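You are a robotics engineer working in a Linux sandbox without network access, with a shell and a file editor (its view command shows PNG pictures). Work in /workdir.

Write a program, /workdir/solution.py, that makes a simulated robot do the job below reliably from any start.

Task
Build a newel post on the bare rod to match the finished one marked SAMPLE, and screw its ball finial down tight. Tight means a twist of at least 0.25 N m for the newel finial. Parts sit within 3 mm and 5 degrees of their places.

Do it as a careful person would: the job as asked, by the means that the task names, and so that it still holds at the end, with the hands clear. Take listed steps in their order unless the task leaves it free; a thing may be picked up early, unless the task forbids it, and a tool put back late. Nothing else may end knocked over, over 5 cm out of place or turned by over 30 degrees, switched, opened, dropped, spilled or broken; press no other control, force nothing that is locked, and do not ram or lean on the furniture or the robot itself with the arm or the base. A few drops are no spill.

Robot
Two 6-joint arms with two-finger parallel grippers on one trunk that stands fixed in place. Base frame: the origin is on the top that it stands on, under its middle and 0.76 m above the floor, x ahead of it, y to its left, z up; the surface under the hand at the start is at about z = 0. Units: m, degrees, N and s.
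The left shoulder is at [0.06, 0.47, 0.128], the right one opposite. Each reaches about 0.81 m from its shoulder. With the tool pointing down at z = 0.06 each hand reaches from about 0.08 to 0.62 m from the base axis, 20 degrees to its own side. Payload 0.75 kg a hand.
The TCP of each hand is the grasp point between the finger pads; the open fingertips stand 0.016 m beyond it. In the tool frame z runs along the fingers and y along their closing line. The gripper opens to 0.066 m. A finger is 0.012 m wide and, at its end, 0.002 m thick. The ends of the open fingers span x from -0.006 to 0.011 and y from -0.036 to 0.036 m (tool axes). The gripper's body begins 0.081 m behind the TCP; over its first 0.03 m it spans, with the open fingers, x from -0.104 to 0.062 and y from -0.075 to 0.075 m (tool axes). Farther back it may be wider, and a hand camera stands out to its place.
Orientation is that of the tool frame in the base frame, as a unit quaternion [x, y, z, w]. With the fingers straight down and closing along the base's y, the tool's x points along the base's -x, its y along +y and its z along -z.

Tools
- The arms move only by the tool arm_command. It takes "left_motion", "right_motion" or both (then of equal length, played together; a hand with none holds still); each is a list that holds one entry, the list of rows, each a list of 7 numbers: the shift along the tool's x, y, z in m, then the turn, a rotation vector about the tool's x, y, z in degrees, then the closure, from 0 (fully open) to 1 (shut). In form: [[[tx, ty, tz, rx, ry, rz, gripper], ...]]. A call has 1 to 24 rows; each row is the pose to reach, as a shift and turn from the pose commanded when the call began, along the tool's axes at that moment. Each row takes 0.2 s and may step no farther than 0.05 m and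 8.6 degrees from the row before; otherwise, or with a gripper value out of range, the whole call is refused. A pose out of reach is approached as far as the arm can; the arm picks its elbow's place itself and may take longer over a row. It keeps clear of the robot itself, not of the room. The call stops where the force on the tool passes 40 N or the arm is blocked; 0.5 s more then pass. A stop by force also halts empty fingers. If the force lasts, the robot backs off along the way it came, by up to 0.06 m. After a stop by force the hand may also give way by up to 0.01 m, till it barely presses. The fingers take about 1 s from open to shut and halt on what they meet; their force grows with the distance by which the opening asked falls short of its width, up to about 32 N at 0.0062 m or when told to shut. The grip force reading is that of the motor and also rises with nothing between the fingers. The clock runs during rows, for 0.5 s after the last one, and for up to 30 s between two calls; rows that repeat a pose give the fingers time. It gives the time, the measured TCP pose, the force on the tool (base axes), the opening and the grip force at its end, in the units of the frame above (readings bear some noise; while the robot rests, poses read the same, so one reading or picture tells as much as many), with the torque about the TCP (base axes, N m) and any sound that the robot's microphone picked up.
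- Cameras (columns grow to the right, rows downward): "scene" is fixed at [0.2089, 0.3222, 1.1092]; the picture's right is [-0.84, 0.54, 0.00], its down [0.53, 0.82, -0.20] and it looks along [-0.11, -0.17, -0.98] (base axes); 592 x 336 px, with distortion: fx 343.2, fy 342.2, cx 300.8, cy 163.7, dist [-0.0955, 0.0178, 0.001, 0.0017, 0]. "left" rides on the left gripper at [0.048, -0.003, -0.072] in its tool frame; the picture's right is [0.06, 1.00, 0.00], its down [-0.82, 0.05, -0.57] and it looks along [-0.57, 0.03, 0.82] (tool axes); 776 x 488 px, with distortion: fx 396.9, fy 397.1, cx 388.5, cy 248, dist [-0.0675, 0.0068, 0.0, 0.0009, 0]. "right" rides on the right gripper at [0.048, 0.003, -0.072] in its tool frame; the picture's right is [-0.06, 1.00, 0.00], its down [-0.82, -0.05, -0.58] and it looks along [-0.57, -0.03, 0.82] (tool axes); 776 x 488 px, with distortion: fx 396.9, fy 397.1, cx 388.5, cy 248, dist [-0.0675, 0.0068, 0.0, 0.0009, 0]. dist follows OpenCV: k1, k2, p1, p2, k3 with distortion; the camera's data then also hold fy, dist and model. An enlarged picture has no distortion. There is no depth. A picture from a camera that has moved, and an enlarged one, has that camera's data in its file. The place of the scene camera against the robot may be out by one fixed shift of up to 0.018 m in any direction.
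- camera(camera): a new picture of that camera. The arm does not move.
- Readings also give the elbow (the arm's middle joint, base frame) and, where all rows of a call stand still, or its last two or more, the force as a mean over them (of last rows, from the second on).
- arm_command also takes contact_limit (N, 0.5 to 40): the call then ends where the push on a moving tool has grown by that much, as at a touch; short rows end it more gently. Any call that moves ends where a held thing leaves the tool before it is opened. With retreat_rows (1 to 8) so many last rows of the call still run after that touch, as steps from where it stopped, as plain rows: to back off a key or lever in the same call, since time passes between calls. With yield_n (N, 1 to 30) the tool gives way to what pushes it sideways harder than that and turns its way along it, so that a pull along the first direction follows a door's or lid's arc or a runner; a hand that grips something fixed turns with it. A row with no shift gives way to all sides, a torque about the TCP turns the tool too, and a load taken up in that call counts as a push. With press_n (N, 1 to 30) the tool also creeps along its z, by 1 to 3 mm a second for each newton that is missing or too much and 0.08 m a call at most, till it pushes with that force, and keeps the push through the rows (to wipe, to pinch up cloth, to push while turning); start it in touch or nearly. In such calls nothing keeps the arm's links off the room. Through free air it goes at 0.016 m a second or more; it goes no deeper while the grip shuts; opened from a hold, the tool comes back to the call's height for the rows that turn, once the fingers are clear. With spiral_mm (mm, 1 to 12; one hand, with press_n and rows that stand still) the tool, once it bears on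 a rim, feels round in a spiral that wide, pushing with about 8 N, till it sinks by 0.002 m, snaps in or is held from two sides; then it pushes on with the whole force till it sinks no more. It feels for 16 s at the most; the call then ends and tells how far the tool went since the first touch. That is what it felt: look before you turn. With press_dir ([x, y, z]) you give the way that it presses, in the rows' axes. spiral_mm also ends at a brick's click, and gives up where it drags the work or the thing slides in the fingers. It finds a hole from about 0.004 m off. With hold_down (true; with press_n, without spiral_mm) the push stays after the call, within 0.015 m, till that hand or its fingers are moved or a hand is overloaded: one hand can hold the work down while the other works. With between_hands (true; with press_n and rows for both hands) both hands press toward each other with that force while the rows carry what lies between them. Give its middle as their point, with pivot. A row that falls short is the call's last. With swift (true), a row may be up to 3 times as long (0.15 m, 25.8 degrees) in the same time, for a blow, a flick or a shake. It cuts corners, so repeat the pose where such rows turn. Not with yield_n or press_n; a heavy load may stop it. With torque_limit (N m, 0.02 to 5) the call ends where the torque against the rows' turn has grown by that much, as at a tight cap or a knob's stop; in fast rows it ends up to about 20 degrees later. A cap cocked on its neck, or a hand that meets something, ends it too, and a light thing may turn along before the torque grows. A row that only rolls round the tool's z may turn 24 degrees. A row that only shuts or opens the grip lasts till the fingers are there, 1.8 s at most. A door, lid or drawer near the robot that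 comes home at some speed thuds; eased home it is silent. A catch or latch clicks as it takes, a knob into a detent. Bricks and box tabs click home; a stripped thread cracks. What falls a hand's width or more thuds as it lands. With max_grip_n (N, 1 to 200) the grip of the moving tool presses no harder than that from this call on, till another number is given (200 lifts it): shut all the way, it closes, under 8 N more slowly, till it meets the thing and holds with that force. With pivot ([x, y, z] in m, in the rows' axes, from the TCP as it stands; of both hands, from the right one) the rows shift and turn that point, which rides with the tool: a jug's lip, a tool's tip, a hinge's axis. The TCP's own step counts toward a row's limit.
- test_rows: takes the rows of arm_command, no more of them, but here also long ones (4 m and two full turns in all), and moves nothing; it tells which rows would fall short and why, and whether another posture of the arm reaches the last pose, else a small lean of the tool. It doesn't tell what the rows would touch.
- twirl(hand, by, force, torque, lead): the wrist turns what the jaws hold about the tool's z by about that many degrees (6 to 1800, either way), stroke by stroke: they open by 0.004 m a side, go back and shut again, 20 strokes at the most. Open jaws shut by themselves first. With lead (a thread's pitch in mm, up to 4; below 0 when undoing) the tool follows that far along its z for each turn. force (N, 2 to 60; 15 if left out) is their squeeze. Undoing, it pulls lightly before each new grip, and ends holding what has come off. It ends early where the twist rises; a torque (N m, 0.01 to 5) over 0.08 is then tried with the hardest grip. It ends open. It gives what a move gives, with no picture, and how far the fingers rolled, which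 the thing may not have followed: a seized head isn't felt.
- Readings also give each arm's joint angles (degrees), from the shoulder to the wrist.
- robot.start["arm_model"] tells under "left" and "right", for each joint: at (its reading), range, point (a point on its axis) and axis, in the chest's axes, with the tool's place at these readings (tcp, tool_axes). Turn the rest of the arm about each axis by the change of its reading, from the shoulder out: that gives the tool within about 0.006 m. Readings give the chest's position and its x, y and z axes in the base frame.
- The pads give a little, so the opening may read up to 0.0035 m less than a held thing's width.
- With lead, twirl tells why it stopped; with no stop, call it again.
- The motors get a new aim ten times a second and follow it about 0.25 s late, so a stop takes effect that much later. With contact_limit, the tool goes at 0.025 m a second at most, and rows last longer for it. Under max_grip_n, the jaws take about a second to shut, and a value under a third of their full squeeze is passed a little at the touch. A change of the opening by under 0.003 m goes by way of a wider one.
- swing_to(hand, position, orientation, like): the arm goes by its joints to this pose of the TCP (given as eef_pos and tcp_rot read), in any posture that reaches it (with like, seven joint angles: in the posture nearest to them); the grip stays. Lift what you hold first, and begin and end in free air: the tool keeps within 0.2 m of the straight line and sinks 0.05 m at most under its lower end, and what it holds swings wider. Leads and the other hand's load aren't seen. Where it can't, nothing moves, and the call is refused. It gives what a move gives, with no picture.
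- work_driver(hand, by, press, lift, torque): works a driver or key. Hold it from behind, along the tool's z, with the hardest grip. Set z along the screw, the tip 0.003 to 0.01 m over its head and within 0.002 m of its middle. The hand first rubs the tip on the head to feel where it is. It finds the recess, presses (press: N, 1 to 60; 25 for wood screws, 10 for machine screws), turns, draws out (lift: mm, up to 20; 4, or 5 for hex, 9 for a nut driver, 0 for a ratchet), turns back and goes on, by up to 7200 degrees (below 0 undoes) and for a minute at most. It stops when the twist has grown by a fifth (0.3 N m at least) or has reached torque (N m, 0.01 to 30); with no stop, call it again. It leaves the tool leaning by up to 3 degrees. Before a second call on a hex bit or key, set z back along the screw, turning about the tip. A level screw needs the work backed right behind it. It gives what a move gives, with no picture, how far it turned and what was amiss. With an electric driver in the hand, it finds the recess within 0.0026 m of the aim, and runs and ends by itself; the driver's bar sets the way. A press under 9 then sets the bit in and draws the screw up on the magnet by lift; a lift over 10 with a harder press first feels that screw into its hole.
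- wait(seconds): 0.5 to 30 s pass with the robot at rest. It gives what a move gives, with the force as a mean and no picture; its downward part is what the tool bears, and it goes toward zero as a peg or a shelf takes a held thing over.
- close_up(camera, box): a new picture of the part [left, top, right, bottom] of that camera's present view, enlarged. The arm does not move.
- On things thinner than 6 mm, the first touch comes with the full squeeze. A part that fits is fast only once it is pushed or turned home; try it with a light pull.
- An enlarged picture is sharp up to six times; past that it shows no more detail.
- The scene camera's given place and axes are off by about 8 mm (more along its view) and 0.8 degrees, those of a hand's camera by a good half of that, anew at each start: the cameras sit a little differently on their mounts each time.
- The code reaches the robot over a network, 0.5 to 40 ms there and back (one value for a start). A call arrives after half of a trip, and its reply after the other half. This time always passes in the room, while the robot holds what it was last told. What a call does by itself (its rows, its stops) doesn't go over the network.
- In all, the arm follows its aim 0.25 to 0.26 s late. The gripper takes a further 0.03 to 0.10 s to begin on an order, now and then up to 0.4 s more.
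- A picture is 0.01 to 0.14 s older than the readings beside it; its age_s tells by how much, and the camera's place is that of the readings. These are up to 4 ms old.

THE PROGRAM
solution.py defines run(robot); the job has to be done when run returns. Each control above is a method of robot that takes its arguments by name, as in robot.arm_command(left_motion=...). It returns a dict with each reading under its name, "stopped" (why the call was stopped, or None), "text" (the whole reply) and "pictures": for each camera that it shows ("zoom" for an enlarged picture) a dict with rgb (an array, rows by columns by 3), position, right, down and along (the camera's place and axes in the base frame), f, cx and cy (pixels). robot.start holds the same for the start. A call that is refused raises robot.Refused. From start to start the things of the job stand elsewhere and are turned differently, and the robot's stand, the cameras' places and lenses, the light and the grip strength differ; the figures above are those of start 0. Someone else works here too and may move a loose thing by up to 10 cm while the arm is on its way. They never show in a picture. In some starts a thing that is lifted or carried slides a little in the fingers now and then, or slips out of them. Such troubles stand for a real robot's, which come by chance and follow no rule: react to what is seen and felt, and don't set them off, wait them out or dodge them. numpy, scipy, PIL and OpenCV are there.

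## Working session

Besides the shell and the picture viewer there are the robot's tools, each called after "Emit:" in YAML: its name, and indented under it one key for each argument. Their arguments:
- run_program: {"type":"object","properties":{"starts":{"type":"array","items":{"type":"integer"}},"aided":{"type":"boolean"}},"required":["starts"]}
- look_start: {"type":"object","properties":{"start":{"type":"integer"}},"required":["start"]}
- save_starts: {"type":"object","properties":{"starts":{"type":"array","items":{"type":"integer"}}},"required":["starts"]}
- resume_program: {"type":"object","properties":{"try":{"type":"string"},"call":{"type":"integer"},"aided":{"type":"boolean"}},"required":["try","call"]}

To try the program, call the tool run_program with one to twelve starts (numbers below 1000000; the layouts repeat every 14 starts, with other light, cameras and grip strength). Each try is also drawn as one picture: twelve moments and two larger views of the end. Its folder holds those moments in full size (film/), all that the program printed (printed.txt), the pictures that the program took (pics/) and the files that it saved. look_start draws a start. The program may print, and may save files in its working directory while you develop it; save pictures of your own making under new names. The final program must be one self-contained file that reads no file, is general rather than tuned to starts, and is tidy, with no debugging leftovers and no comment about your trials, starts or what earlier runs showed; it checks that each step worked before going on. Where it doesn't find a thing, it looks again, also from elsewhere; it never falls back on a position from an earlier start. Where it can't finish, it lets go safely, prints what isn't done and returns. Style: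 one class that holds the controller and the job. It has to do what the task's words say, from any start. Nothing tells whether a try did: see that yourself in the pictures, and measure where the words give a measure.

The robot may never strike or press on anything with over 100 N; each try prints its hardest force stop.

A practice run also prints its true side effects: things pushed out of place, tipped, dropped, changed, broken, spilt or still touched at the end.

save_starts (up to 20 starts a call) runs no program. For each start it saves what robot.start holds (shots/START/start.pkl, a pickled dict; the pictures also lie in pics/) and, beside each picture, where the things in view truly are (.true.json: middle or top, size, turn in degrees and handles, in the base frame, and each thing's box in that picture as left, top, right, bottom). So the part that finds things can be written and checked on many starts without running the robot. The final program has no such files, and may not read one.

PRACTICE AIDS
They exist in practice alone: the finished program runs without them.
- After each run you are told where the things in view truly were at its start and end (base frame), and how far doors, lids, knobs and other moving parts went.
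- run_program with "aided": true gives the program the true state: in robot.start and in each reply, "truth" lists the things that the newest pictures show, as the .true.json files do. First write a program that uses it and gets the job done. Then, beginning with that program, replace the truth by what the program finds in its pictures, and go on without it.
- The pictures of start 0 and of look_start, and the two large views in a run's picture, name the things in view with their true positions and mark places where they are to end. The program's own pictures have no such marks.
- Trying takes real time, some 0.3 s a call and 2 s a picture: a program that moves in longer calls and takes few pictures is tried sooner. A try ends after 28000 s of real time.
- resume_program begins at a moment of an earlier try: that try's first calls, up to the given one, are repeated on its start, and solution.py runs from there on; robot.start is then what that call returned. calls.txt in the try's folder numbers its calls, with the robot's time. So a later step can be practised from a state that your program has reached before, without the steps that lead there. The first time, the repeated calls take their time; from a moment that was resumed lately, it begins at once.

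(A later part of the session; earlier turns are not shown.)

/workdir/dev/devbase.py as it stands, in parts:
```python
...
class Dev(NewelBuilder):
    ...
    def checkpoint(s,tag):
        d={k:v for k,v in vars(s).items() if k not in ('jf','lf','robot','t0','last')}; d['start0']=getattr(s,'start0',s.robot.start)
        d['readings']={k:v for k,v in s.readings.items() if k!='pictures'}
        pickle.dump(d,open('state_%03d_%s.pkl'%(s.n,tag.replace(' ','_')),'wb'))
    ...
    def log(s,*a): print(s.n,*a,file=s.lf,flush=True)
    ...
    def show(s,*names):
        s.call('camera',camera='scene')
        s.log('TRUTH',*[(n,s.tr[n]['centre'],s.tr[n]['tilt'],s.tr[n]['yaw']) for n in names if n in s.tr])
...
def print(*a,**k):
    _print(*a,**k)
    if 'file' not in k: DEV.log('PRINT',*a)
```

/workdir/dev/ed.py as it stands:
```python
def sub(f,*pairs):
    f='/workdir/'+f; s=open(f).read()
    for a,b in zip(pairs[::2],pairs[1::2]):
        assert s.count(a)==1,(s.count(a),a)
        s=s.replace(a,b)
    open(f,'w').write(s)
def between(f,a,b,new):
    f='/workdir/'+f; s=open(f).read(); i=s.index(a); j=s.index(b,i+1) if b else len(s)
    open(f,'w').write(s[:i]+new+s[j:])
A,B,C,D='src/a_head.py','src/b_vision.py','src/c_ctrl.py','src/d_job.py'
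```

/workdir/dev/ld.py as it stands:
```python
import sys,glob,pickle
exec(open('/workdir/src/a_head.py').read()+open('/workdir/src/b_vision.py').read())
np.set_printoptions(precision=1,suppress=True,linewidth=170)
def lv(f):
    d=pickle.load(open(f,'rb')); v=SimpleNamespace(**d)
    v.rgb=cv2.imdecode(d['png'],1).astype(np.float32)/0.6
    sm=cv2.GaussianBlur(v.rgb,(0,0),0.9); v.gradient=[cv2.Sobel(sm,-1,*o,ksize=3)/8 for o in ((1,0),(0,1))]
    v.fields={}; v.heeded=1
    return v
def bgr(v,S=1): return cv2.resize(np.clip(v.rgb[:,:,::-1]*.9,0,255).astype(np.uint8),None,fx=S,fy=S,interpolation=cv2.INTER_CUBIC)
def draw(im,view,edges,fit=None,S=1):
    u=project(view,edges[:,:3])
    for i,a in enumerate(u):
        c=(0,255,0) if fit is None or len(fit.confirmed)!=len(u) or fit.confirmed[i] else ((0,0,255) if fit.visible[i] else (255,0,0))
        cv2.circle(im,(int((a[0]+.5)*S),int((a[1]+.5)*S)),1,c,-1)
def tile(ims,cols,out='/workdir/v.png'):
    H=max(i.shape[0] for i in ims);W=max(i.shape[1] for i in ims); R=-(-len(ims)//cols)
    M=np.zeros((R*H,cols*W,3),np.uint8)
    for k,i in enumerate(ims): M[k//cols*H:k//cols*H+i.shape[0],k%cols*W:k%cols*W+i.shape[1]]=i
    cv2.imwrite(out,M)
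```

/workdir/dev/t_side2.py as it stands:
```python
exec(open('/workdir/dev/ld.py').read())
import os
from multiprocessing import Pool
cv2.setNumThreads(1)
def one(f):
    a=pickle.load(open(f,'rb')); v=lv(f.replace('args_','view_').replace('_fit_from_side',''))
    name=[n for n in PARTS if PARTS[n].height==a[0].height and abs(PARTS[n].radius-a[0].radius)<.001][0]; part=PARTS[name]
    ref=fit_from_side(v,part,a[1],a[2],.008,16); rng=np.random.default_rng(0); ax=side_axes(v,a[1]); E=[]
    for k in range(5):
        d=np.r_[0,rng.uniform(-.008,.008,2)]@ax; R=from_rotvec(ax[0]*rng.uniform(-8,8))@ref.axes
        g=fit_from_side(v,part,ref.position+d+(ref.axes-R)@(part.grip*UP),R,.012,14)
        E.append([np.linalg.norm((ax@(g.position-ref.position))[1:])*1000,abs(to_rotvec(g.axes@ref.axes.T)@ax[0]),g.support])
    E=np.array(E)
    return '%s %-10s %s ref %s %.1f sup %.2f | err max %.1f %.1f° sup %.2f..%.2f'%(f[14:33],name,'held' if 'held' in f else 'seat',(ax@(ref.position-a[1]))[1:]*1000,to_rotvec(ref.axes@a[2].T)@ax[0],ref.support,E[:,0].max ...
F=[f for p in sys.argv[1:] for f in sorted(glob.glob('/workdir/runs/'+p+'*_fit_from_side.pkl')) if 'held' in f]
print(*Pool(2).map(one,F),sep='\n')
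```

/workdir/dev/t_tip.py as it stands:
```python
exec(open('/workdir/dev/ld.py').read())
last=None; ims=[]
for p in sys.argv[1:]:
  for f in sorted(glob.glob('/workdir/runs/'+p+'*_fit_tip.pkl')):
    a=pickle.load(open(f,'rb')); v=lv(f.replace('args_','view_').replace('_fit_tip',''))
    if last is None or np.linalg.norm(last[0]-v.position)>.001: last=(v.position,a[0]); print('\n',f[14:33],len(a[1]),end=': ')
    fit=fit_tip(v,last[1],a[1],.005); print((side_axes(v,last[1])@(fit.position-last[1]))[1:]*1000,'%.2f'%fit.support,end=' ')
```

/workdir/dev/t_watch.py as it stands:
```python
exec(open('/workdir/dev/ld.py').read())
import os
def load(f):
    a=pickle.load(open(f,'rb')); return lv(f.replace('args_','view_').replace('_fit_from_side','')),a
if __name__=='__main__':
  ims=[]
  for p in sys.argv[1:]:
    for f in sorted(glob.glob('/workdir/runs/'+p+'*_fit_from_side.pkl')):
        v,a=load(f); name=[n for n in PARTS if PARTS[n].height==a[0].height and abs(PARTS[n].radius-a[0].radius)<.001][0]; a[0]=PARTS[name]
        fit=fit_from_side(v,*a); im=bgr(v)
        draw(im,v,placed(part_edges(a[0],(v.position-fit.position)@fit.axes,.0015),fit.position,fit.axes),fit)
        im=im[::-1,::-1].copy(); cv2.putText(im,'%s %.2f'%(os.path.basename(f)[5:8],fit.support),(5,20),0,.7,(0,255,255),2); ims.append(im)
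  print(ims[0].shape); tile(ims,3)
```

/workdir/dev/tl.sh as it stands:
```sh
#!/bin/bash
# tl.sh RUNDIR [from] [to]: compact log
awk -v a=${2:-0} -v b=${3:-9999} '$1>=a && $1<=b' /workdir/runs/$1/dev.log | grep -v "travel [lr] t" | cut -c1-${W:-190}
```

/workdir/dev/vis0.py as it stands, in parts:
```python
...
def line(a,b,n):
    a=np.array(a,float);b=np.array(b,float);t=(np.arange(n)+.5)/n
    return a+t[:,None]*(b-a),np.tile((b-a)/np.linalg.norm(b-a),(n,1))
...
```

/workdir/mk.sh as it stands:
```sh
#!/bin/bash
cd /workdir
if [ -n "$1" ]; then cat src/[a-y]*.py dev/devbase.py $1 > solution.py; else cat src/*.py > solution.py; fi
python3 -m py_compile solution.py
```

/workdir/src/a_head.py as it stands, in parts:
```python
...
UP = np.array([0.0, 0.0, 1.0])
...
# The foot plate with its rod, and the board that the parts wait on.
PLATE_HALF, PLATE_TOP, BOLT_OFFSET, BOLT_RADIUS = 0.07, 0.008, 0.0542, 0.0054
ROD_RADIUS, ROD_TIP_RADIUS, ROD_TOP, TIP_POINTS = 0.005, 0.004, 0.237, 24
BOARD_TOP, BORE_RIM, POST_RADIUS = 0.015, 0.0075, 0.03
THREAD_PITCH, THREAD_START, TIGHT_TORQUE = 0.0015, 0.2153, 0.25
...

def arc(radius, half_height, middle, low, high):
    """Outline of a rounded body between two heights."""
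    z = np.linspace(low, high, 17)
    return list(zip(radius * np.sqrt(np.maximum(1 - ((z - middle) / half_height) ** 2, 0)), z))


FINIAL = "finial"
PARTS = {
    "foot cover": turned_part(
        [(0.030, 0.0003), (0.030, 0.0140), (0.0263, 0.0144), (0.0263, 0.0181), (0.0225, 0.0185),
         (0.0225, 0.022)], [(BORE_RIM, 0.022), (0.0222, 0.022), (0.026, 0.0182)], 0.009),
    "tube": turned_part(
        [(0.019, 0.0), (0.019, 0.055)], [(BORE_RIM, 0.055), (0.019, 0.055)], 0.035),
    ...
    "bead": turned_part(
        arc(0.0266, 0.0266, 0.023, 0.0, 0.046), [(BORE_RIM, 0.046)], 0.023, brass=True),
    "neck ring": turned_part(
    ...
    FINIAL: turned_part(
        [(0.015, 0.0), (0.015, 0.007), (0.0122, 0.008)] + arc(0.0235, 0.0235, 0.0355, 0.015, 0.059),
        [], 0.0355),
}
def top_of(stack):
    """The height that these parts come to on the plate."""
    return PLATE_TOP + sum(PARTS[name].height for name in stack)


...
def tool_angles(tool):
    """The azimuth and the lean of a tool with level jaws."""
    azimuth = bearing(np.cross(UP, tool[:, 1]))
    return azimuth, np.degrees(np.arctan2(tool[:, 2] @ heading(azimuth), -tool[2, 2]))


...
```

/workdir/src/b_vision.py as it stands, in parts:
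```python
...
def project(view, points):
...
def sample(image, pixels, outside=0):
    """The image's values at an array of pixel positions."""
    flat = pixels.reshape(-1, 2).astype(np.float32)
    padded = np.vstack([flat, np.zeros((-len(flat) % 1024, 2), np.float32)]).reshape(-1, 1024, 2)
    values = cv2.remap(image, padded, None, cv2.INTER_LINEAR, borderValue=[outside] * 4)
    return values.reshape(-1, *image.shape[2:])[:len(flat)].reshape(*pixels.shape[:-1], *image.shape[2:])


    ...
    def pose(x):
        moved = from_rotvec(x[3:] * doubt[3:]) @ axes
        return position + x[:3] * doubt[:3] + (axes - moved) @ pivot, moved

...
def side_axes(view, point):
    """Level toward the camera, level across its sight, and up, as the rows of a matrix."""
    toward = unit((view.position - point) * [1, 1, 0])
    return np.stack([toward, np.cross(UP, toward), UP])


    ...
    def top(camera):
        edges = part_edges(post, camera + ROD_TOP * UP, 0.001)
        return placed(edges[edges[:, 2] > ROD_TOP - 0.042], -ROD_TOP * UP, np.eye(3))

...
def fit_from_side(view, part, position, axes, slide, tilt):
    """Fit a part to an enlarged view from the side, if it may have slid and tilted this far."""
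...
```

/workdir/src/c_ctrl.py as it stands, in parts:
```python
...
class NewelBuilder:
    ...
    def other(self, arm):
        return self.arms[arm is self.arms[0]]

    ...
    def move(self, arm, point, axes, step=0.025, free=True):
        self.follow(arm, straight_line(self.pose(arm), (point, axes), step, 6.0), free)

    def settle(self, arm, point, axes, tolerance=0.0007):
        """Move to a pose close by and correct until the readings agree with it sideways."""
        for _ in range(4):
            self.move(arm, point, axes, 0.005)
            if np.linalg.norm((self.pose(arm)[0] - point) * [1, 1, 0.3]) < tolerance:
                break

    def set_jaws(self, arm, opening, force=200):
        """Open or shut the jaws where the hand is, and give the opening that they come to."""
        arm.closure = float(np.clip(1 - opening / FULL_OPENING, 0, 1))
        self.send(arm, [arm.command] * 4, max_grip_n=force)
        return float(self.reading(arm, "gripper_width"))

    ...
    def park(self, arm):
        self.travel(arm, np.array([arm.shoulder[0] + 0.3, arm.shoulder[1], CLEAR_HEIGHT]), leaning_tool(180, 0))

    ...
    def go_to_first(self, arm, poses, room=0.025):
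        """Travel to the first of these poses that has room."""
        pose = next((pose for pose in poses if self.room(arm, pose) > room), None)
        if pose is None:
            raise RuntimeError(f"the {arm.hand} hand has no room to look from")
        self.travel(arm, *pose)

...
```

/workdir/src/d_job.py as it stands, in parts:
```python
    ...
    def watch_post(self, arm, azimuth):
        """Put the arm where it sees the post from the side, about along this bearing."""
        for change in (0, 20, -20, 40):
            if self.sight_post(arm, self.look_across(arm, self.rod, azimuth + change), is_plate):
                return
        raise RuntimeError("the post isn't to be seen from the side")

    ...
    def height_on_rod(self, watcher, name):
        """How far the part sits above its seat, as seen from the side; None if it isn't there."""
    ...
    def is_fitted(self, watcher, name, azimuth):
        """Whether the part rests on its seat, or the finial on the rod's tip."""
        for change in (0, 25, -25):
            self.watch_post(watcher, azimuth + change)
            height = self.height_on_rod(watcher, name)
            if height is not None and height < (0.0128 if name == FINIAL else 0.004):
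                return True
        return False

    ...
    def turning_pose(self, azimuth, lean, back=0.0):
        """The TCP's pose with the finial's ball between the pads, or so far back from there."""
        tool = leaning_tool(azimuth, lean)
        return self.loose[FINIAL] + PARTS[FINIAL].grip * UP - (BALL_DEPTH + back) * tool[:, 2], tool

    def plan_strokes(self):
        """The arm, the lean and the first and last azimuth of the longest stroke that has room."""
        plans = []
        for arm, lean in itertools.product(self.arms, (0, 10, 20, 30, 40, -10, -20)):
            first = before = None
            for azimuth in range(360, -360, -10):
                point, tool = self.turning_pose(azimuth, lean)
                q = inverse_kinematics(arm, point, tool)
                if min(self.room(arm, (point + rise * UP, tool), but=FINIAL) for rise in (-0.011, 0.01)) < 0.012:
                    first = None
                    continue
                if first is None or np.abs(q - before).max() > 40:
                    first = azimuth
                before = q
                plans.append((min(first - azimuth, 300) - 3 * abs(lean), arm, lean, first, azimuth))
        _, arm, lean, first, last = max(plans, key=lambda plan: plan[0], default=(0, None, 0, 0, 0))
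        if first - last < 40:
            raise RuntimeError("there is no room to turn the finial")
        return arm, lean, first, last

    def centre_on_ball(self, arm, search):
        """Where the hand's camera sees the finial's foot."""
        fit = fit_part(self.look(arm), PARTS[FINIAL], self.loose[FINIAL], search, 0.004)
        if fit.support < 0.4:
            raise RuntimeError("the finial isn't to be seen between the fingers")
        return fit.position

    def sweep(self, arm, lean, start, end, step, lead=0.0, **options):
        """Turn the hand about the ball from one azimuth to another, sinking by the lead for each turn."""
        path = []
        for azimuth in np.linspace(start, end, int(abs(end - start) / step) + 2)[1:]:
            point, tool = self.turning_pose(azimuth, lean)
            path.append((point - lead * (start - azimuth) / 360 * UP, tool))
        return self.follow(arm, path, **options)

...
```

```bash
cd /workdir; ls runs/021_start1 | grep -v -e view_ -e args_; cat runs/021_start1/printed.txt; W=170 dev/tl.sh 021_start1 | grep -v "pick l t" | sed 's/stops so far.*//' | cut -c1-175; tail -2 runs/021_start1/calls.txt
```

```text
calls.txt
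dev.log
film
film.png
joints.log
pics
printed.txt
solution.py
state_285_bead.pkl
state_323_neck_ring.pkl
state_361_finial.pkl
state_398_end.pkl
real 190
285 ===== bead real 0
287 LOOSE {'bead': ([81, 224, 15], 4), 'neck ring': ([19, 168, 15], 4), 'finial': ([173, 119, 15], 5)}
287 PLAN bead rod az -134 grip -135 44 room 22.6
289 fit_post [157.  -17.1   0.6] tip [152.5 -16.3 237.6] yaw 4.1 0.80 rod 0.72 plate 0.97
291 fit_post [144.1 -12.5  -0. ] tip [144.4 -12.  237. ] yaw 5.9 0.91 rod 0.88 plate 0.91
294 fit_standing [ 80.9 222.8  17.4] 1.00 col 1.0
296 fit_standing [ 80.8 222.7  16.9] 0.99 col 1.0
298 fit_standing [ 80.6 222.6  16.5] 1.00 col 1.0
300 fit_standing [ 80.6 222.3  16.2] 0.99 col 1.0
301 pick>settle l t 476.0 p [ 85.8 228.   44.8] az -135 lean 43.9 F [6.3, -8.1, -5.2] Mz -0.16 w 65.9 0.0  
302 pick>set_jaws l t 477.7 p [ 86.3 228.4  45.2] az -135 lean 44.0 F [6.8, -5.8, -0.6] Mz -0.19 w 51.9 32.8 {'max_grip_n': 200} 
304 pick>rise l t 480.2 p [ 86.8 230.5 197.8] az -135 lean 44.2 F [0.6, -3.2, -8.6] Mz 0.17 w 51.9 32.6  
305 fit_tip [-0.2 -0.2 -0.3] 0.68
307 fit_post [155.8 -16.1   0.8] tip [156.7 -21.  237.8] yaw 4.1 0.87 rod 0.65 plate 0.98
308 bring_over_rod l t 485.2 p [151.4  -8.2 286.8] az -134 lean 43.6 F [7.8, -15.5, 5.4] Mz -0.16 w 51.9 32.8  
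309 fit_tip [-0.1 -0.1  1.5] 0.70
309 fit_from_side [ 2.2 -3.5 -0.2] [ 0.1 -0.4 -0. ] 0.59 col 1.0
309 WATCH True corr [-0.6 -0.6 -0.2] [ 0.2 -0.2 -0. ] foot-tip [ 0.7 -2.3 20.8] tilt 1.0 true (array([ 1., -2., 20.]), 0)
310 thread l t 487.5 p [151.   -7.1 276.3] az -134 lean 44.3 F [8.3, -16.7, 4.8] Mz -0.19 w 51.9 32.6  
311 fit_tip [-0.2 -0.1  0.2] 0.78
311 fit_from_side [ 3.1 -2.7 -0.5] [ 0.1  0.  -0. ] 0.64 col 1.0
311 WATCH True corr [ 0.2  0.2 -0.5] [ 0. -0.  0.] foot-tip [ 0.4 -1.4  9.9] tilt 0.2 true (array([ 1., -1.,  9.]), 1)
312 thread>settle l t 489.6 p [150.3  -6.5 270.4] az -134 lean 44.7 F [7.4, -15.9, 4.2] Mz -0.22 w 51.9 32.9  
313 thread>settle l t 490.4 p [150.5  -5.9 272. ] az -134 lean 44.6 F [0.3, -1.7, -7.2] Mz 0.17 w 51.9 32.9  
314 thread l t 492.9 p [149.6  -5.7 254.1] az -134 lean 44.6 F [7.8, -15.0, 2.9] Mz -0.17 w 51.9 32.5  
315 fit_from_side [ 3.  -2.7  0.3] [-1.1  0.7  0. ] 0.64 col 1.0
315 WATCH True corr [0.2 0.2 0.3] [-0.9  0.9 -0. ] foot-tip [ -0.7  -0.  -12. ] tilt 1.5 true (array([  0.,   0., -13.]), 1)
316 lower l t 495.8 p [149.4  -6.6 223.1] az -134 lean 43.3 F [2.6, -0.2, 5.4] Mz -0.17 w 51.9 33.3  
317 lower l t 497.7 p [149.8  -6.6 193.1] az -134 lean 43.6 F [3.9, -1.0, 7.8] Mz -0.25 w 51.9 33.1  
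318 free_hand>set_jaws l t 500.1 p [149.7  -6.6 193.1] az -134 lean 43.7 F [1.1, -1.3, 0.2] Mz -0.02 w 65.9 0.1 {'max_grip_n': 200} 
319 free_hand l t 502.3 p [177.   23.  238.3] az -134 lean 44.0 F [-1.0, -1.0, -6.2] Mz 0.21 w 65.9 0.0  
320 free_hand>rise l t 503.2 p [177.3  23.9 271.6] az -134 lean 44.0 F [-0.1, -0.5, -6.0] Mz 0.16 w 65.9 0.1  
322 fit_post [156.6 -16.6   0.8] tip [153.1 -17.4 237.8] yaw 4.0 0.81 rod 0.50 plate 0.97
323 fit_from_side [ 2.2 -2.9 -1.7] [-0.5 -1.2 -0. ] 0.66 col 1.0
323 ===== neck ring real 89
325 LOOSE {'neck ring': ([19, 168, 15], 4), 'finial': ([173, 119, 15], 5)}
325 PLAN neck ring rod az -134 grip -130 40 room 22.3
327 fit_post [156.4 -15.7   0.5] tip [155.7 -20.5 237.5] yaw 3.9 0.85 rod 0.59 plate 0.95
329 fit_post [144.2 -12.3   0.2] tip [144.5 -12.  237.2] yaw 6.0 0.97 rod 0.92 plate 0.98
332 fit_standing [ 17.3 166.3   8.5] 0.86 col 1.0
334 fit_standing [ 17.4 165.8  10.1] 0.76 col 1.0
336 fit_standing [ 17.5 166.4  14.1] 0.74 col 1.0
338 fit_standing [ 17.7 166.6  14.5] 0.84 col 1.0
339 pick>settle l t 524.7 p [ 23.  172.3  31.9] az -130 lean 40.0 F [2.4, -10.0, -6.4] Mz 0.06 w 60.2 0.1  
340 pick>set_jaws l t 526.5 p [ 22.7 173.2  32.4] az -130 lean 40.1 F [3.2, -9.7, 0.4] Mz -0.04 w 42.7 32.9 {'max_grip_n': 200} 
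342 pick>rise l t 529.2 p [ 23.4 173.9 198. ] az -130 lean 40.5 F [-0.7, -2.7, -8.2] Mz 0.18 w 42.7 32.7  
343 fit_tip [0.1 0.5 0.3] 0.55
345 fit_post [156.9 -17.    0.6] tip [153.2 -15.1 237.6] yaw 4.1 0.74 rod 0.57 plate 0.96
346 bring_over_rod l t 534.3 p [151.4  -7.4 276.2] az -134 lean 40.0 F [6.0, -12.9, 4.3] Mz -0.05 w 42.7 32.8  
347 fit_tip [0.3 0.1 3.2] 0.47
347 fit_from_side [-1.5  0.3 -1.1] [ 0.7 -0.1 -0. ] 0.69 col 1.0
347 WATCH True corr [-0.6 -0.6 -1.1] [ 0.4 -0.4  0. ] foot-tip [ 0.8 -1.6 20.3] tilt 0.6 true (array([ 1., -2., 22.]), 0)
348 thread l t 536.6 p [150.6  -6.5 265.2] az -134 lean 40.5 F [7.3, -16.6, 4.9] Mz -0.13 w 42.7 32.6  
349 fit_tip [ 0.1 -0.1  0.1] 0.49
349 fit_from_side [-0.7  1.2 -0.2] [-0.1  0.1  0. ] 0.68 col 1.0
349 WATCH True corr [ 0.3  0.3 -0.2] [-0.1  0.1 -0. ] foot-tip [ 0.1 -0.5  9.1] tilt 0.3 true (array([ 1.,  0., 11.]), 1)
350 thread>settle l t 538.3 p [150.8  -6.9 259.7] az -134 lean 40.5 F [8.9, -14.6, 3.8] Mz -0.17 w 42.7 33.0  
351 thread>settle l t 539.0 p [150.   -6.3 259.3] az -134 lean 40.6 F [8.8, -15.4, 3.6] Mz -0.19 w 42.7 32.7  
352 thread>settle l t 539.8 p [150.3  -5.8 261.3] az -134 lean 40.3 F [-5.9, 11.8, -7.4] Mz 0.18 w 42.7 32.6  
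353 thread l t 542.4 p [150.8  -5.9 243.8] az -133 lean 40.5 F [1.3, -1.9, 5.1] Mz -0.19 w 42.7 33.0  
354 fit_from_side [-1.2  0.9 -0.7] [-1.  -1.1 -0. ] 0.41 col 1.0
354 WATCH True corr [-0.1 -0.1 -0.7] [ 0. -0.  0.] foot-tip [  0.3  -0.1 -13.1] tilt 0.1 true (array([  1.,   0., -11.]), 1)
355 lower l t 544.9 p [150.2  -5.6 228.3] az -134 lean 40.5 F [0.3, -2.8, 6.0] Mz -0.2 w 42.7 32.8  
356 free_hand>set_jaws l t 546.6 p [150.3  -5.3 226.2] az -134 lean 40.5 F [0.9, -1.8, 5.6] Mz -0.12 w 59.6 0.0 {'max_grip_n': 200} 
357 free_hand l t 548.8 p [177.2  23.6 274. ] az -134 lean 40.6 F [0.7, -1.2, -6.9] Mz 0.18 w 59.6 0.1  
358 free_hand>rise l t 550.0 p [178.4  24.2 275.4] az -134 lean 40.6 F [0.8, -4.1, -2.8] Mz 0.09 w 65.7 0.1  
360 fit_post [156.4 -16.9   0.8] tip [153.2 -15.5 237.8] yaw 4.2 0.79 rod 0.70 plate 0.98
361 fit_from_side [-0.  -1.4 -1.6] [ 0.3 -0.2 -0. ] 0.70 col 1.0
361 ===== finial real 143
363 LOOSE {'finial': ([173, 119, 15], 5)}
363 PLAN finial rod az -134 grip -110 44 room 36.3
365 fit_post [155.9 -16.    1.2] tip [154.9 -20.6 238.1] yaw 4.0 0.90 rod 0.68 plate 0.97
367 fit_post [144.1 -12.6  -0.1] tip [144.6 -12.2 236.9] yaw 6.0 0.91 rod 0.71 plate 0.99
370 fit_standing [173.9 119.2  18.9] 0.88 col 1.0
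372 fit_standing [173.5 119.1  18.2] 0.86 col 1.0
374 fit_standing [173.5 118.9  18. ] 0.91 col 1.0
376 fit_standing [173.6 118.7  17.3] 0.82 col 1.0
377 pick>settle l t 570.1 p [177.3 125.   58.3] az -110 lean 44.1 F [-4.9, 8.5, 1.8] Mz -0.16 w 62.6 0.0  
378 pick>settle l t 570.8 p [176.2 125.8  58.2] az -110 lean 44.1 F [7.8, -8.7, -4.9] Mz -0.18 w 62.6 0.1  
379 pick>set_jaws l t 572.6 p [176.  126.7  58.2] az -110 lean 43.9 F [4.4, -5.8, -0.3] Mz 0.0 w 46.0 32.6 {'max_grip_n': 200} 
381 pick>rise l t 574.8 p [176.  128.1 198.2] az -110 lean 43.7 F [0.1, -2.3, -8.5] Mz 0.16 w 46.0 32.8  
382 fit_tip [0.2 1.2 3.1] 0.60
384 fit_post [156.6 -17.5   0.6] tip [153.2 -15.5 237.6] yaw 4.3 0.82 rod 0.75 plate 0.99
385 bring_over_rod l t 579.8 p [151.7  -8.8 297.5] az -134 lean 43.6 F [9.4, -17.1, 5.3] Mz -0.2 w 46.0 33.5  
386 fit_tip [-0.6  0.7 -0.3] 0.63
386 fit_from_side [ 2.1 -4.5 -3.8] [-0.2 -0.6 -0. ] 0.80 col 1.0
386 WATCH True corr [-1.2 -1.2 -3.8] [ 0.2 -0.2 -0. ] foot-tip [ 0.6 -3.1 16.1] tilt 0.7 true (array([ 1., -3., 17.]), 1)
387 thread l t 581.8 p [151.1  -6.  291.7] az -134 lean 44.3 F [7.5, -17.3, 5.3] Mz -0.17 w 46.0 33.4  
388 fit_tip [-0.4  0.4 -0.1] 0.64
388 fit_from_side [ 3.6 -3.1  0.2] [-0.4 -0.5 -0. ] 0.70 col 1.0
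388 WATCH True corr [0.2 0.2 0.2] [ 0.1 -0.   0. ] foot-tip [ 0.2 -0.7 10.6] tilt 0.1 true (array([ 1.,  0., 12.]), 1)
389 thread>settle l t 583.8 p [151.6  -6.5 284.8] az -134 lean 44.5 F [8.2, -16.0, 5.5] Mz -0.19 w 46.0 32.5  
390 thread>settle l t 584.6 p [151.3  -4.8 285.5] az -134 lean 44.2 F [7.9, -16.1, 3.3] Mz 0.12 w 46.0 32.8  
391 thread l t 586.5 p [150.4  -5.9 276.9] az -133 lean 44.7 F [8.6, -15.8, 6.5] Mz -0.23 w 46.0 33.4  
392 fit_from_side [ 3.4 -1.8 -0.2] [ 0.5 -1.5 -0. ] 0.69 col 1.0
392 WATCH True corr [ 0.8  0.8 -0.2] [ 1. -1.  0.] foot-tip [ 0.2 -0.1 -4.4] tilt 1.0 true (array([ 0.,  0., -3.]), 0)
393 free_hand>set_jaws l t 589.0 p [150.   -5.6 275.6] az -134 lean 44.7 F [7.5, -12.9, 5.1] Mz -0.03 w 62.8 0.1 {'max_grip_n': 200} 
394 free_hand l t 591.2 p [178.8  25.7 321.4] az -133 lean 44.9 F [-0.8, -1.9, -6.2] Mz 0.21 w 62.8 0.1  
395 free_hand>rise l t 592.5 p [178.6  25.9 324.8] az -133 lean 45.0 F [-1.0, -0.6, -6.9] Mz 0.21 w 65.7 0.1  
397 fit_post [159.4 -19.2   4.8] tip [154.6 -18.1 241.7] yaw 4.1 0.90 rod 0.72 plate 0.96
398 fit_tip [-0.4  0.2 -0.4] 0.61
398 fit_from_side [ 1.  -0.9  4.2] [-0.1 -0.9  0. ] 0.61 col 1.0
399 TRUTH ('foot cover', [0.139, -0.017, 0.021], 0, 115.0) ('tube', [0.139, -0.017, 0.06], 0, -80.0) ('collar', [0.139, -0.016, 0.095], 0, 122.0) ('urn', [0.139, -0.016, 
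399 PRINT real 190
398 593.9 s close_up
399 594.4 s camera
```

View /workdir/runs/021_start1/film.png

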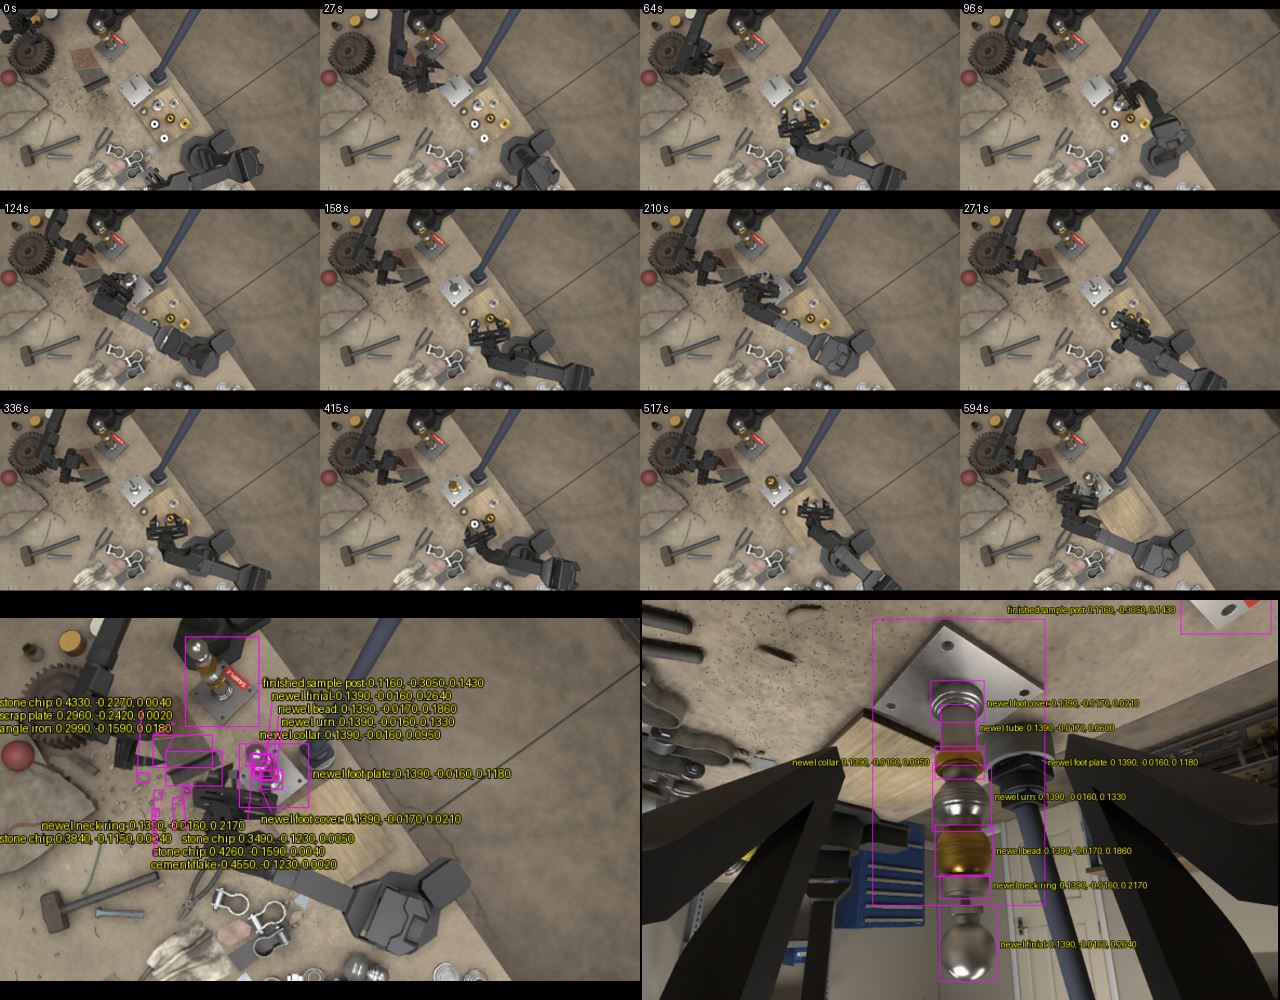

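```bash
cd /workdir && cat > /tmp/c.py <<'E'
exec(open('/workdir/dev/ld.py').read())
s=pickle.load(open('runs/021_start1/state_398_end.pkl','rb'))
for n,t in s['tr'].items(): print(n,{k:v for k,v in t.items() if k not in('name','box')})
ims=[]
for f,name in [('021_start1/args_311','bead'),('021_start1/args_349','neck ring'),('021_start1/args_388','finial'),('021_start1/args_361','neck ring')]:
    g=sorted(glob.glob('/workdir/runs/'+f+'*_fit_from_side.pkl'))
    a=pickle.load(open(g[0],'rb')); v=lv(g[0].replace('args_','view_').replace('_fit_from_side',''))
    part=PARTS[name]; fit=fit_from_side(v,part,*a[1:]); ax=side_axes(v,fit.position); S=8000
    u,z=np.meshgrid(np.arange(-260,261)/S,np.arange(520,-200,-1)/S) if '361' not in f else np.meshgrid(np.arange(-260,261)/S,np.arange(260,-460,-1)/S)
    P=fit.position+u[...,None]*ax[1]+z[...,None]*fit.axes[:,2]
    im=np.clip(sample(v.rgb,project(v,P))[:,:,::-1]*1.1,0,255).astype(np.uint8).copy(); z0=520 if '361' not in f else 260
    for zz in range(-55,65,5): cv2.line(im,(0,z0-zz*8),(25 if zz%10 else 40,z0-zz*8),(0,255,255),1)
    for r,h in part.outline:
        for sg in (-1,1): cv2.circle(im,(int(260+sg*r*S),int(z0-h*S)),1,(0,255,0),-1)
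    ims.append(im); print(1000*(v.position-fit.position))
tile(ims,4)
E
python3 /tmp/c.py
```

```text
foot plate {'centre': [0.139, -0.016, 0.118], 'size': [0.14, 0.14, 0.237], 'yaw': -84.0, 'tilt': 0, 'foot_top_z': [0.0, 0.237]}
foot cover {'centre': [0.139, -0.017, 0.021], 'size': [0.06, 0.06, 0.022], 'yaw': 115.0, 'tilt': 0, 'foot_top_z': [0.01, 0.032]}
tube {'centre': [0.139, -0.017, 0.06], 'size': [0.038, 0.038, 0.055], 'yaw': -80.0, 'tilt': 0, 'foot_top_z': [0.032, 0.087]}
collar {'centre': [0.139, -0.016, 0.095], 'size': [0.051, 0.051, 0.016], 'yaw': 122.0, 'tilt': 0, 'foot_top_z': [0.087, 0.103]}
urn {'centre': [0.139, -0.016, 0.133], 'size': [0.058, 0.058, 0.06], 'yaw': -123.0, 'tilt': 0, 'foot_top_z': [0.103, 0.163]}
bead {'centre': [0.139, -0.017, 0.186], 'size': [0.053, 0.053, 0.046], 'yaw': -89.0, 'tilt': 0, 'foot_top_z': [0.163, 0.209]}
neck ring {'centre': [0.139, -0.016, 0.217], 'size': [0.044, 0.044, 0.016], 'yaw': -94.0, 'tilt': 0, 'foot_top_z': [0.209, 0.225]}
finial {'centre': [0.139, -0.016, 0.264], 'size': [0.047, 0.046, 0.059], 'yaw': -113.0, 'tilt': 0, 'foot_top_z': [0.234, 0.293]}
parts board {'centre': [0.09, 0.2, 0.008], 'size': [0.25, 0.23, 0.015], 'yaw': -90.0, 'tilt': 0, 'foot_top_z': [0.0, 0.015]}
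[ 208.2 -211.8    5.8]
[ 210.  -209.2    7. ]
[ 207.6 -209.    10.9]
[ 210.3 -214.5   42.8]
```

View /workdir/v.png

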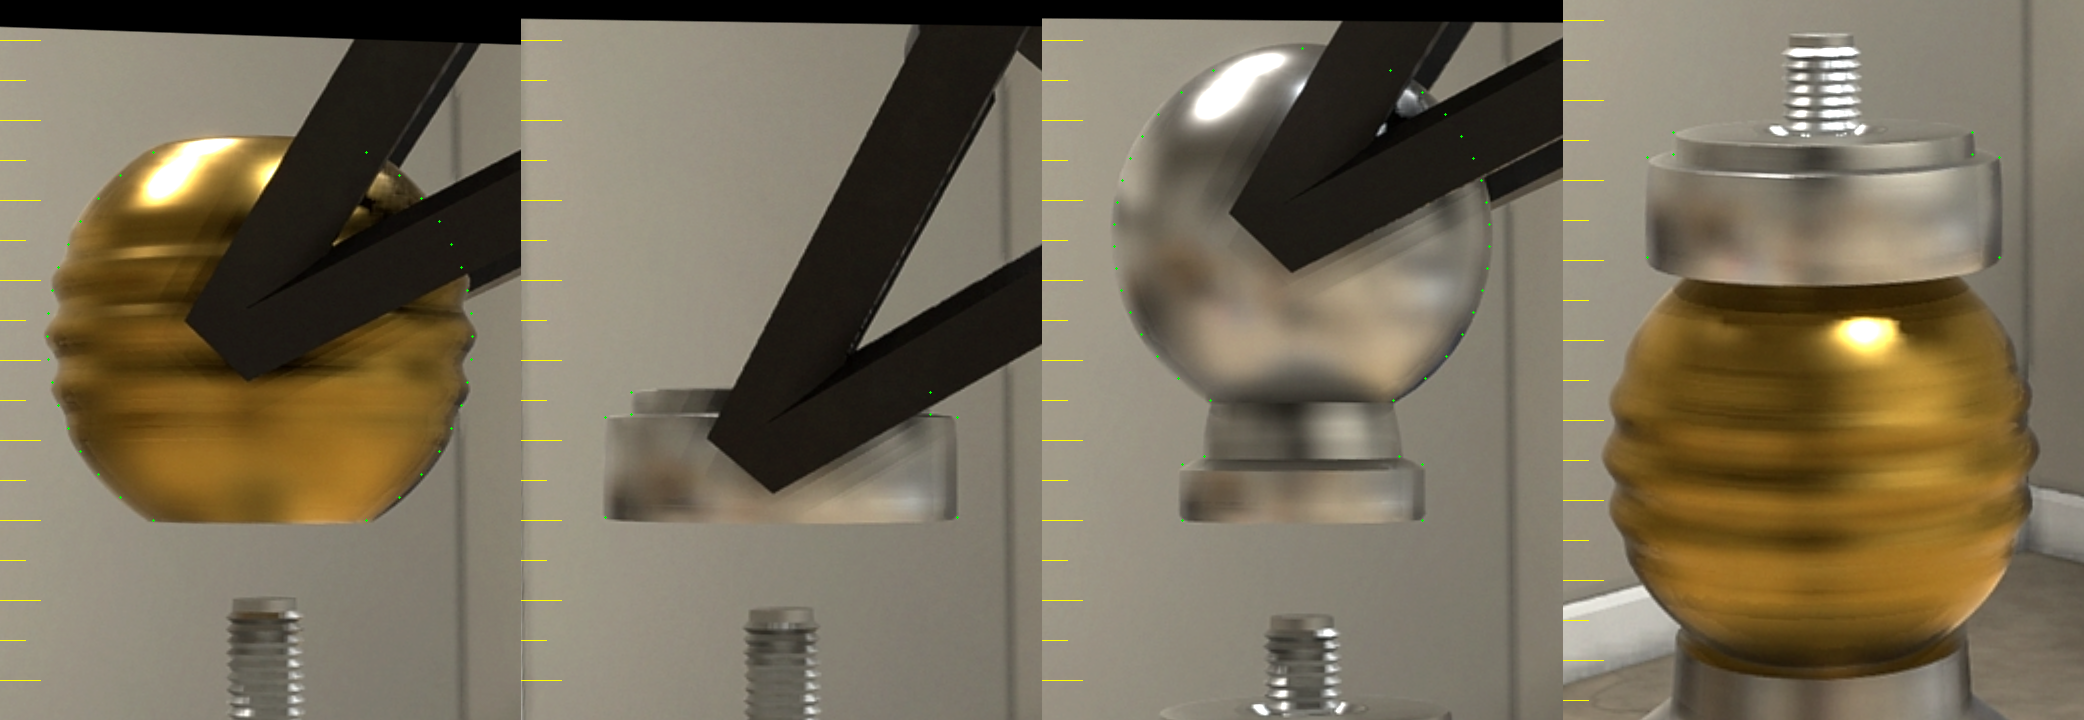

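```bash
cd /workdir && python3 - <<'E'
exec(open('dev/ed.py').read())
sub(A,'PLATE_HALF, PLATE_TOP, BOLT_OFFSET, BOLT_RADIUS = 0.07, 0.008, 0.0542, 0.0054','PLATE_HALF, PLATE_TOP, FIRST_SEAT, BOLT_OFFSET, BOLT_RADIUS = 0.07, 0.008, 0.010, 0.0542, 0.0054',
'return PLATE_TOP + sum(','return FIRST_SEAT + sum(',
'''        arc(0.0266, 0.0266, 0.023, 0.0, 0.046), [(BORE_RIM, 0.046)], 0.023, brass=True),''',
'''        [(0.0135, 0.0), (0.0186, 0.004), (0.0223, 0.009), (0.0242, 0.0135), (0.026, 0.0165), (0.0249, 0.0198),
         (0.0267, 0.023), (0.0249, 0.0262), (0.026, 0.0295), (0.0242, 0.0325), (0.0223, 0.037), (0.0186, 0.042),
         (0.0135, 0.046)], [(BORE_RIM, 0.046)], 0.023, brass=True),''',
'''[(0.015, 0.0), (0.015, 0.007), (0.0122, 0.008)] + arc(0.0235, 0.0235, 0.0355, 0.015, 0.059),
        [], 0.0355),''','''[(0.0152, 0.0), (0.0152, 0.0068), (0.0122, 0.008)] + ball_outline(0.0236, 0.0357, -61),
        [], 0.0357),''')
between(A,'def arc(','FINIAL =','''def ball_outline(radius, middle, latitude):
    """Outline of a ball from this latitude up to its top."""
    angles = np.radians(np.linspace(latitude, 90, 21))
    return list(zip(radius * np.cos(angles), middle + radius * np.sin(angles)))


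''')
sub(D,'(0.0128 if name == FINIAL else 0.004)','(0.0108 if name == FINIAL else 0.004)','for rise in (-0.011, 0.01)','for rise in (-0.009, 0.01)')
E
sed -i 's/name=\[n for n in PARTS if PARTS\[n\].height==a\[0\].height and/name=[n for n in PARTS if abs(PARTS[n].height-a[0].height)<.0006 and/' dev/t_side2.py dev/t_watch.py
python3 dev/t_side2.py '021*/args_'; python3 dev/t_tip.py '021*/args_'
cat > dev/e15.py <<'E'
def run(robot):
    d=Dev(robot,pickle.load(open('/workdir/runs/021_start1/state_398_end.pkl','rb')))
    try:
        d.loose[FINIAL]=d.rod+(ROD_TOP-.003)*UP
        for arm in d.arms[:1]: d.park(arm)
        arm,lean,first,last=d.plan_strokes(); d.log('STROKES',arm.hand,lean,first,last)
        w=d.other(arm); d.watch_post(w,w.side*50); d.log('GAP',d.height_on_rod(w,FINIAL))
        d.loose[FINIAL]=arm.post.tip-.003*UP
        d.go_to_first(arm,(d.turning_pose(az,lean+more,.06) for more in (0,10,20,30) for az in range(first,last,-20)),.012)
        az=tool_angles(d.pose(arm)[1])[0]; az=last+(az-last+5)%360-5
        for back,search in ((.06,.02),(.03,.006),(.012,.004),(0,.003)):
            if back<.06: d.move(arm,*d.turning_pose(az,lean,back),.008)
            d.loose[FINIAL]=d.centre_on_ball(arm,search); d.log('BALL',d.loose[FINIAL]*1000)
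        seen=[]
        for to in (last,last+90,last+180,first):
            d.sweep(arm,lean,az,to,24,swift=True); az=to
            seen.append(d.centre_on_ball(arm,.003)); d.log('BALL',az,seen[-1]*1000)
        d.loose[FINIAL]=(seen[0]+seen[2])/2
        d.checkpoint('centred')
        for k in range(9):
            d.settle(arm,*d.turning_pose(first,lean))
            d.set_jaws(arm,0,8)
            st=d.sweep(arm,lean,first,last,24 if k%2 else 8,THREAD_PITCH,free=False,torque_limit=.15,**({'swift':True} if k%2 else {}))
            az=tool_angles(d.pose(arm)[1])[0]; az=last+(az-last+5)%360-5
            d.log(d.last['text'].split('chest axes')[1][-300:] if st else '')
            d.set_jaws(arm,.06); d.show(FINIAL,'foot plate')
            d.loose[FINIAL]=d.loose[FINIAL]-THREAD_PITCH*(first-az)/360*UP
            d.log('GAP',d.height_on_rod(w,FINIAL),'az',az)
            if st: break
            d.sweep(arm,lean,az,first,24,swift=True)
    except RuntimeError as e: print('FAILED',e); d.log(traceback.format_exc())
    d.checkpoint('end'); d.show(FINIAL,'foot plate'); print('real %.0f'%(time.time()-d.t0))
E
./mk.sh dev/e15.py
```

```text
021_start1/args_309 bead       held ref [-0.8 -0.3] 0.3 sup 0.68 | err max 0.1 0.3° sup 0.73..0.75
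021_start1/args_311 bead       held ref [ 0.4 -0.5] 0.1 sup 0.66 | err max 0.1 0.2° sup 0.68..0.71
021_start1/args_315 bead       held ref [0.4 0.3] -0.8 sup 0.67 | err max 0.5 0.8° sup 0.70..0.72
021_start1/args_347 neck ring  held ref [-0.9 -1.1] 0.5 sup 0.68 | err max 0.0 0.1° sup 0.69..0.69
021_start1/args_349 neck ring  held ref [ 0.3 -0.2] -0.1 sup 0.69 | err max 0.0 0.1° sup 0.71..0.73
021_start1/args_354 neck ring  held ref [-0.2 -0.7] 0.1 sup 0.40 | err max 0.4 0.9° sup 0.51..0.52
021_start1/args_386 finial     held ref [-1.7 -3.9] 0.3 sup 0.79 | err max 0.1 0.2° sup 0.73..0.79
021_start1/args_388 finial     held ref [0.3 0.2] 0.0 sup 0.74 | err max 0.1 0.0° sup 0.72..0.72
021_start1/args_392 finial     held ref [ 1.  -0.2] 1.3 sup 0.70 | err max 0.1 0.2° sup 0.67..0.69

 021_start1/args_305 4: [-0.3 -0.2] 0.69 [-0.4  1.2] 0.69 [-0.6  1.4] 0.79 
 021_start1/args_343 5: [0.4 1.9] 0.55 [0.7 1.9] 0.59 [0.7 1.9] 0.62 
 021_start1/args_382 6: [1. 1.] 0.71 [1.  0.9] 0.66 
 021_start1/args_388 6: [-0.1 -2. ] 0.71 
 021_start1/args_398 6: [-0.1 -2.4] 0.63 
```

Emit:
resume_program:
  try: "021_start1"
  call: 398
  aided: true

```text
start 1: the program ran to its end; ended at 754 s after 90 calls; force stops 0; side effects: none; picture: runs/022_start1/film.png
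truly, at the start (base frame, m): newel foot plate middle [0.139, -0.016, 0.118], turned -84.0 degrees; newel foot cover middle [0.09, 0.125, 0.026], turned -90.0 degrees; newel tube middle [0.16, 0.285, 0.043], turned -90.0 degrees; newel collar middle [0.03, 0.285, 0.023], turned -90.0 degrees; newel urn middle [0.16, 0.2, 0.045], turned -90.0 degrees; newel bead middle [0.078, 0.22, 0.038], turned -90.0 degrees; newel neck ring middle [0.015, 0.165, 0.023], turned -90.0 degrees; newel finial middle [0.17, 0.115, 0.045], turned -90.0 degrees; gear wheel middle [0.512, -0.521, 0.04], turned -90.0 degrees; cement flake middle [0.394, -0.38, 0.002], turned 29.0 degrees; cement flake middle [0.458, -0.39, 0.002], turned 71.0 degrees; cement flake middle [0.448, -0.354, 0.002], turned 48.0 degrees; cement flake middle [0.487, -0.335, 0.002], turned 35.0 degrees; wire end middle [0.461, -0.314, 0.001], turned -47.0 degrees; cement flake middle [0.426, -0.3, 0.002], turned 13.0 degrees; rusty plate middle [0.296, -0.332, 0.002], turned -90.0 degrees
truly, at the end (base frame, m): newel foot plate middle [0.139, -0.016, 0.118], turned -85.0 degrees; newel foot cover middle [0.139, -0.017, 0.021], turned 115.0 degrees; newel tube middle [0.139, -0.017, 0.059], turned -80.0 degrees; newel collar middle [0.139, -0.016, 0.095], turned 122.0 degrees; newel urn middle [0.139, -0.016, 0.133], turned -123.0 degrees; newel bead middle [0.139, -0.016, 0.186], turned -89.0 degrees; newel neck ring middle [0.139, -0.016, 0.217], turned -98.0 degrees; newel finial middle [0.139, -0.016, 0.255], turned -142.0 degrees; stone chip middle [0.309, 0.058, 0.005], turned -160.0 degrees; gate clamp middle [0.41, 0.2, 0.014], turned 128.0 degrees; stone chip middle [0.267, 0.267, 0.004], turned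 69.0 degrees; stone chip middle [0.29, 0.278, 0.005], turned -32.0 degrees; gate clamp middle [0.348, 0.286, 0.014], turned 176.0 degrees; clamp nut middle [0.34, 0.317, 0.03], turned -6.0 degrees; stone chip middle [0.308, -0.005, 0.003], turned -125.0 degrees; stone chip middle [0.365, 0.015, 0.003], turned -72.0 degrees
truly, parts that move: pliers handle turns from 0 (shut) to 32 (open) degrees: 0 at the start, 0 to 0 on the way, 0 at the end
real 249
```

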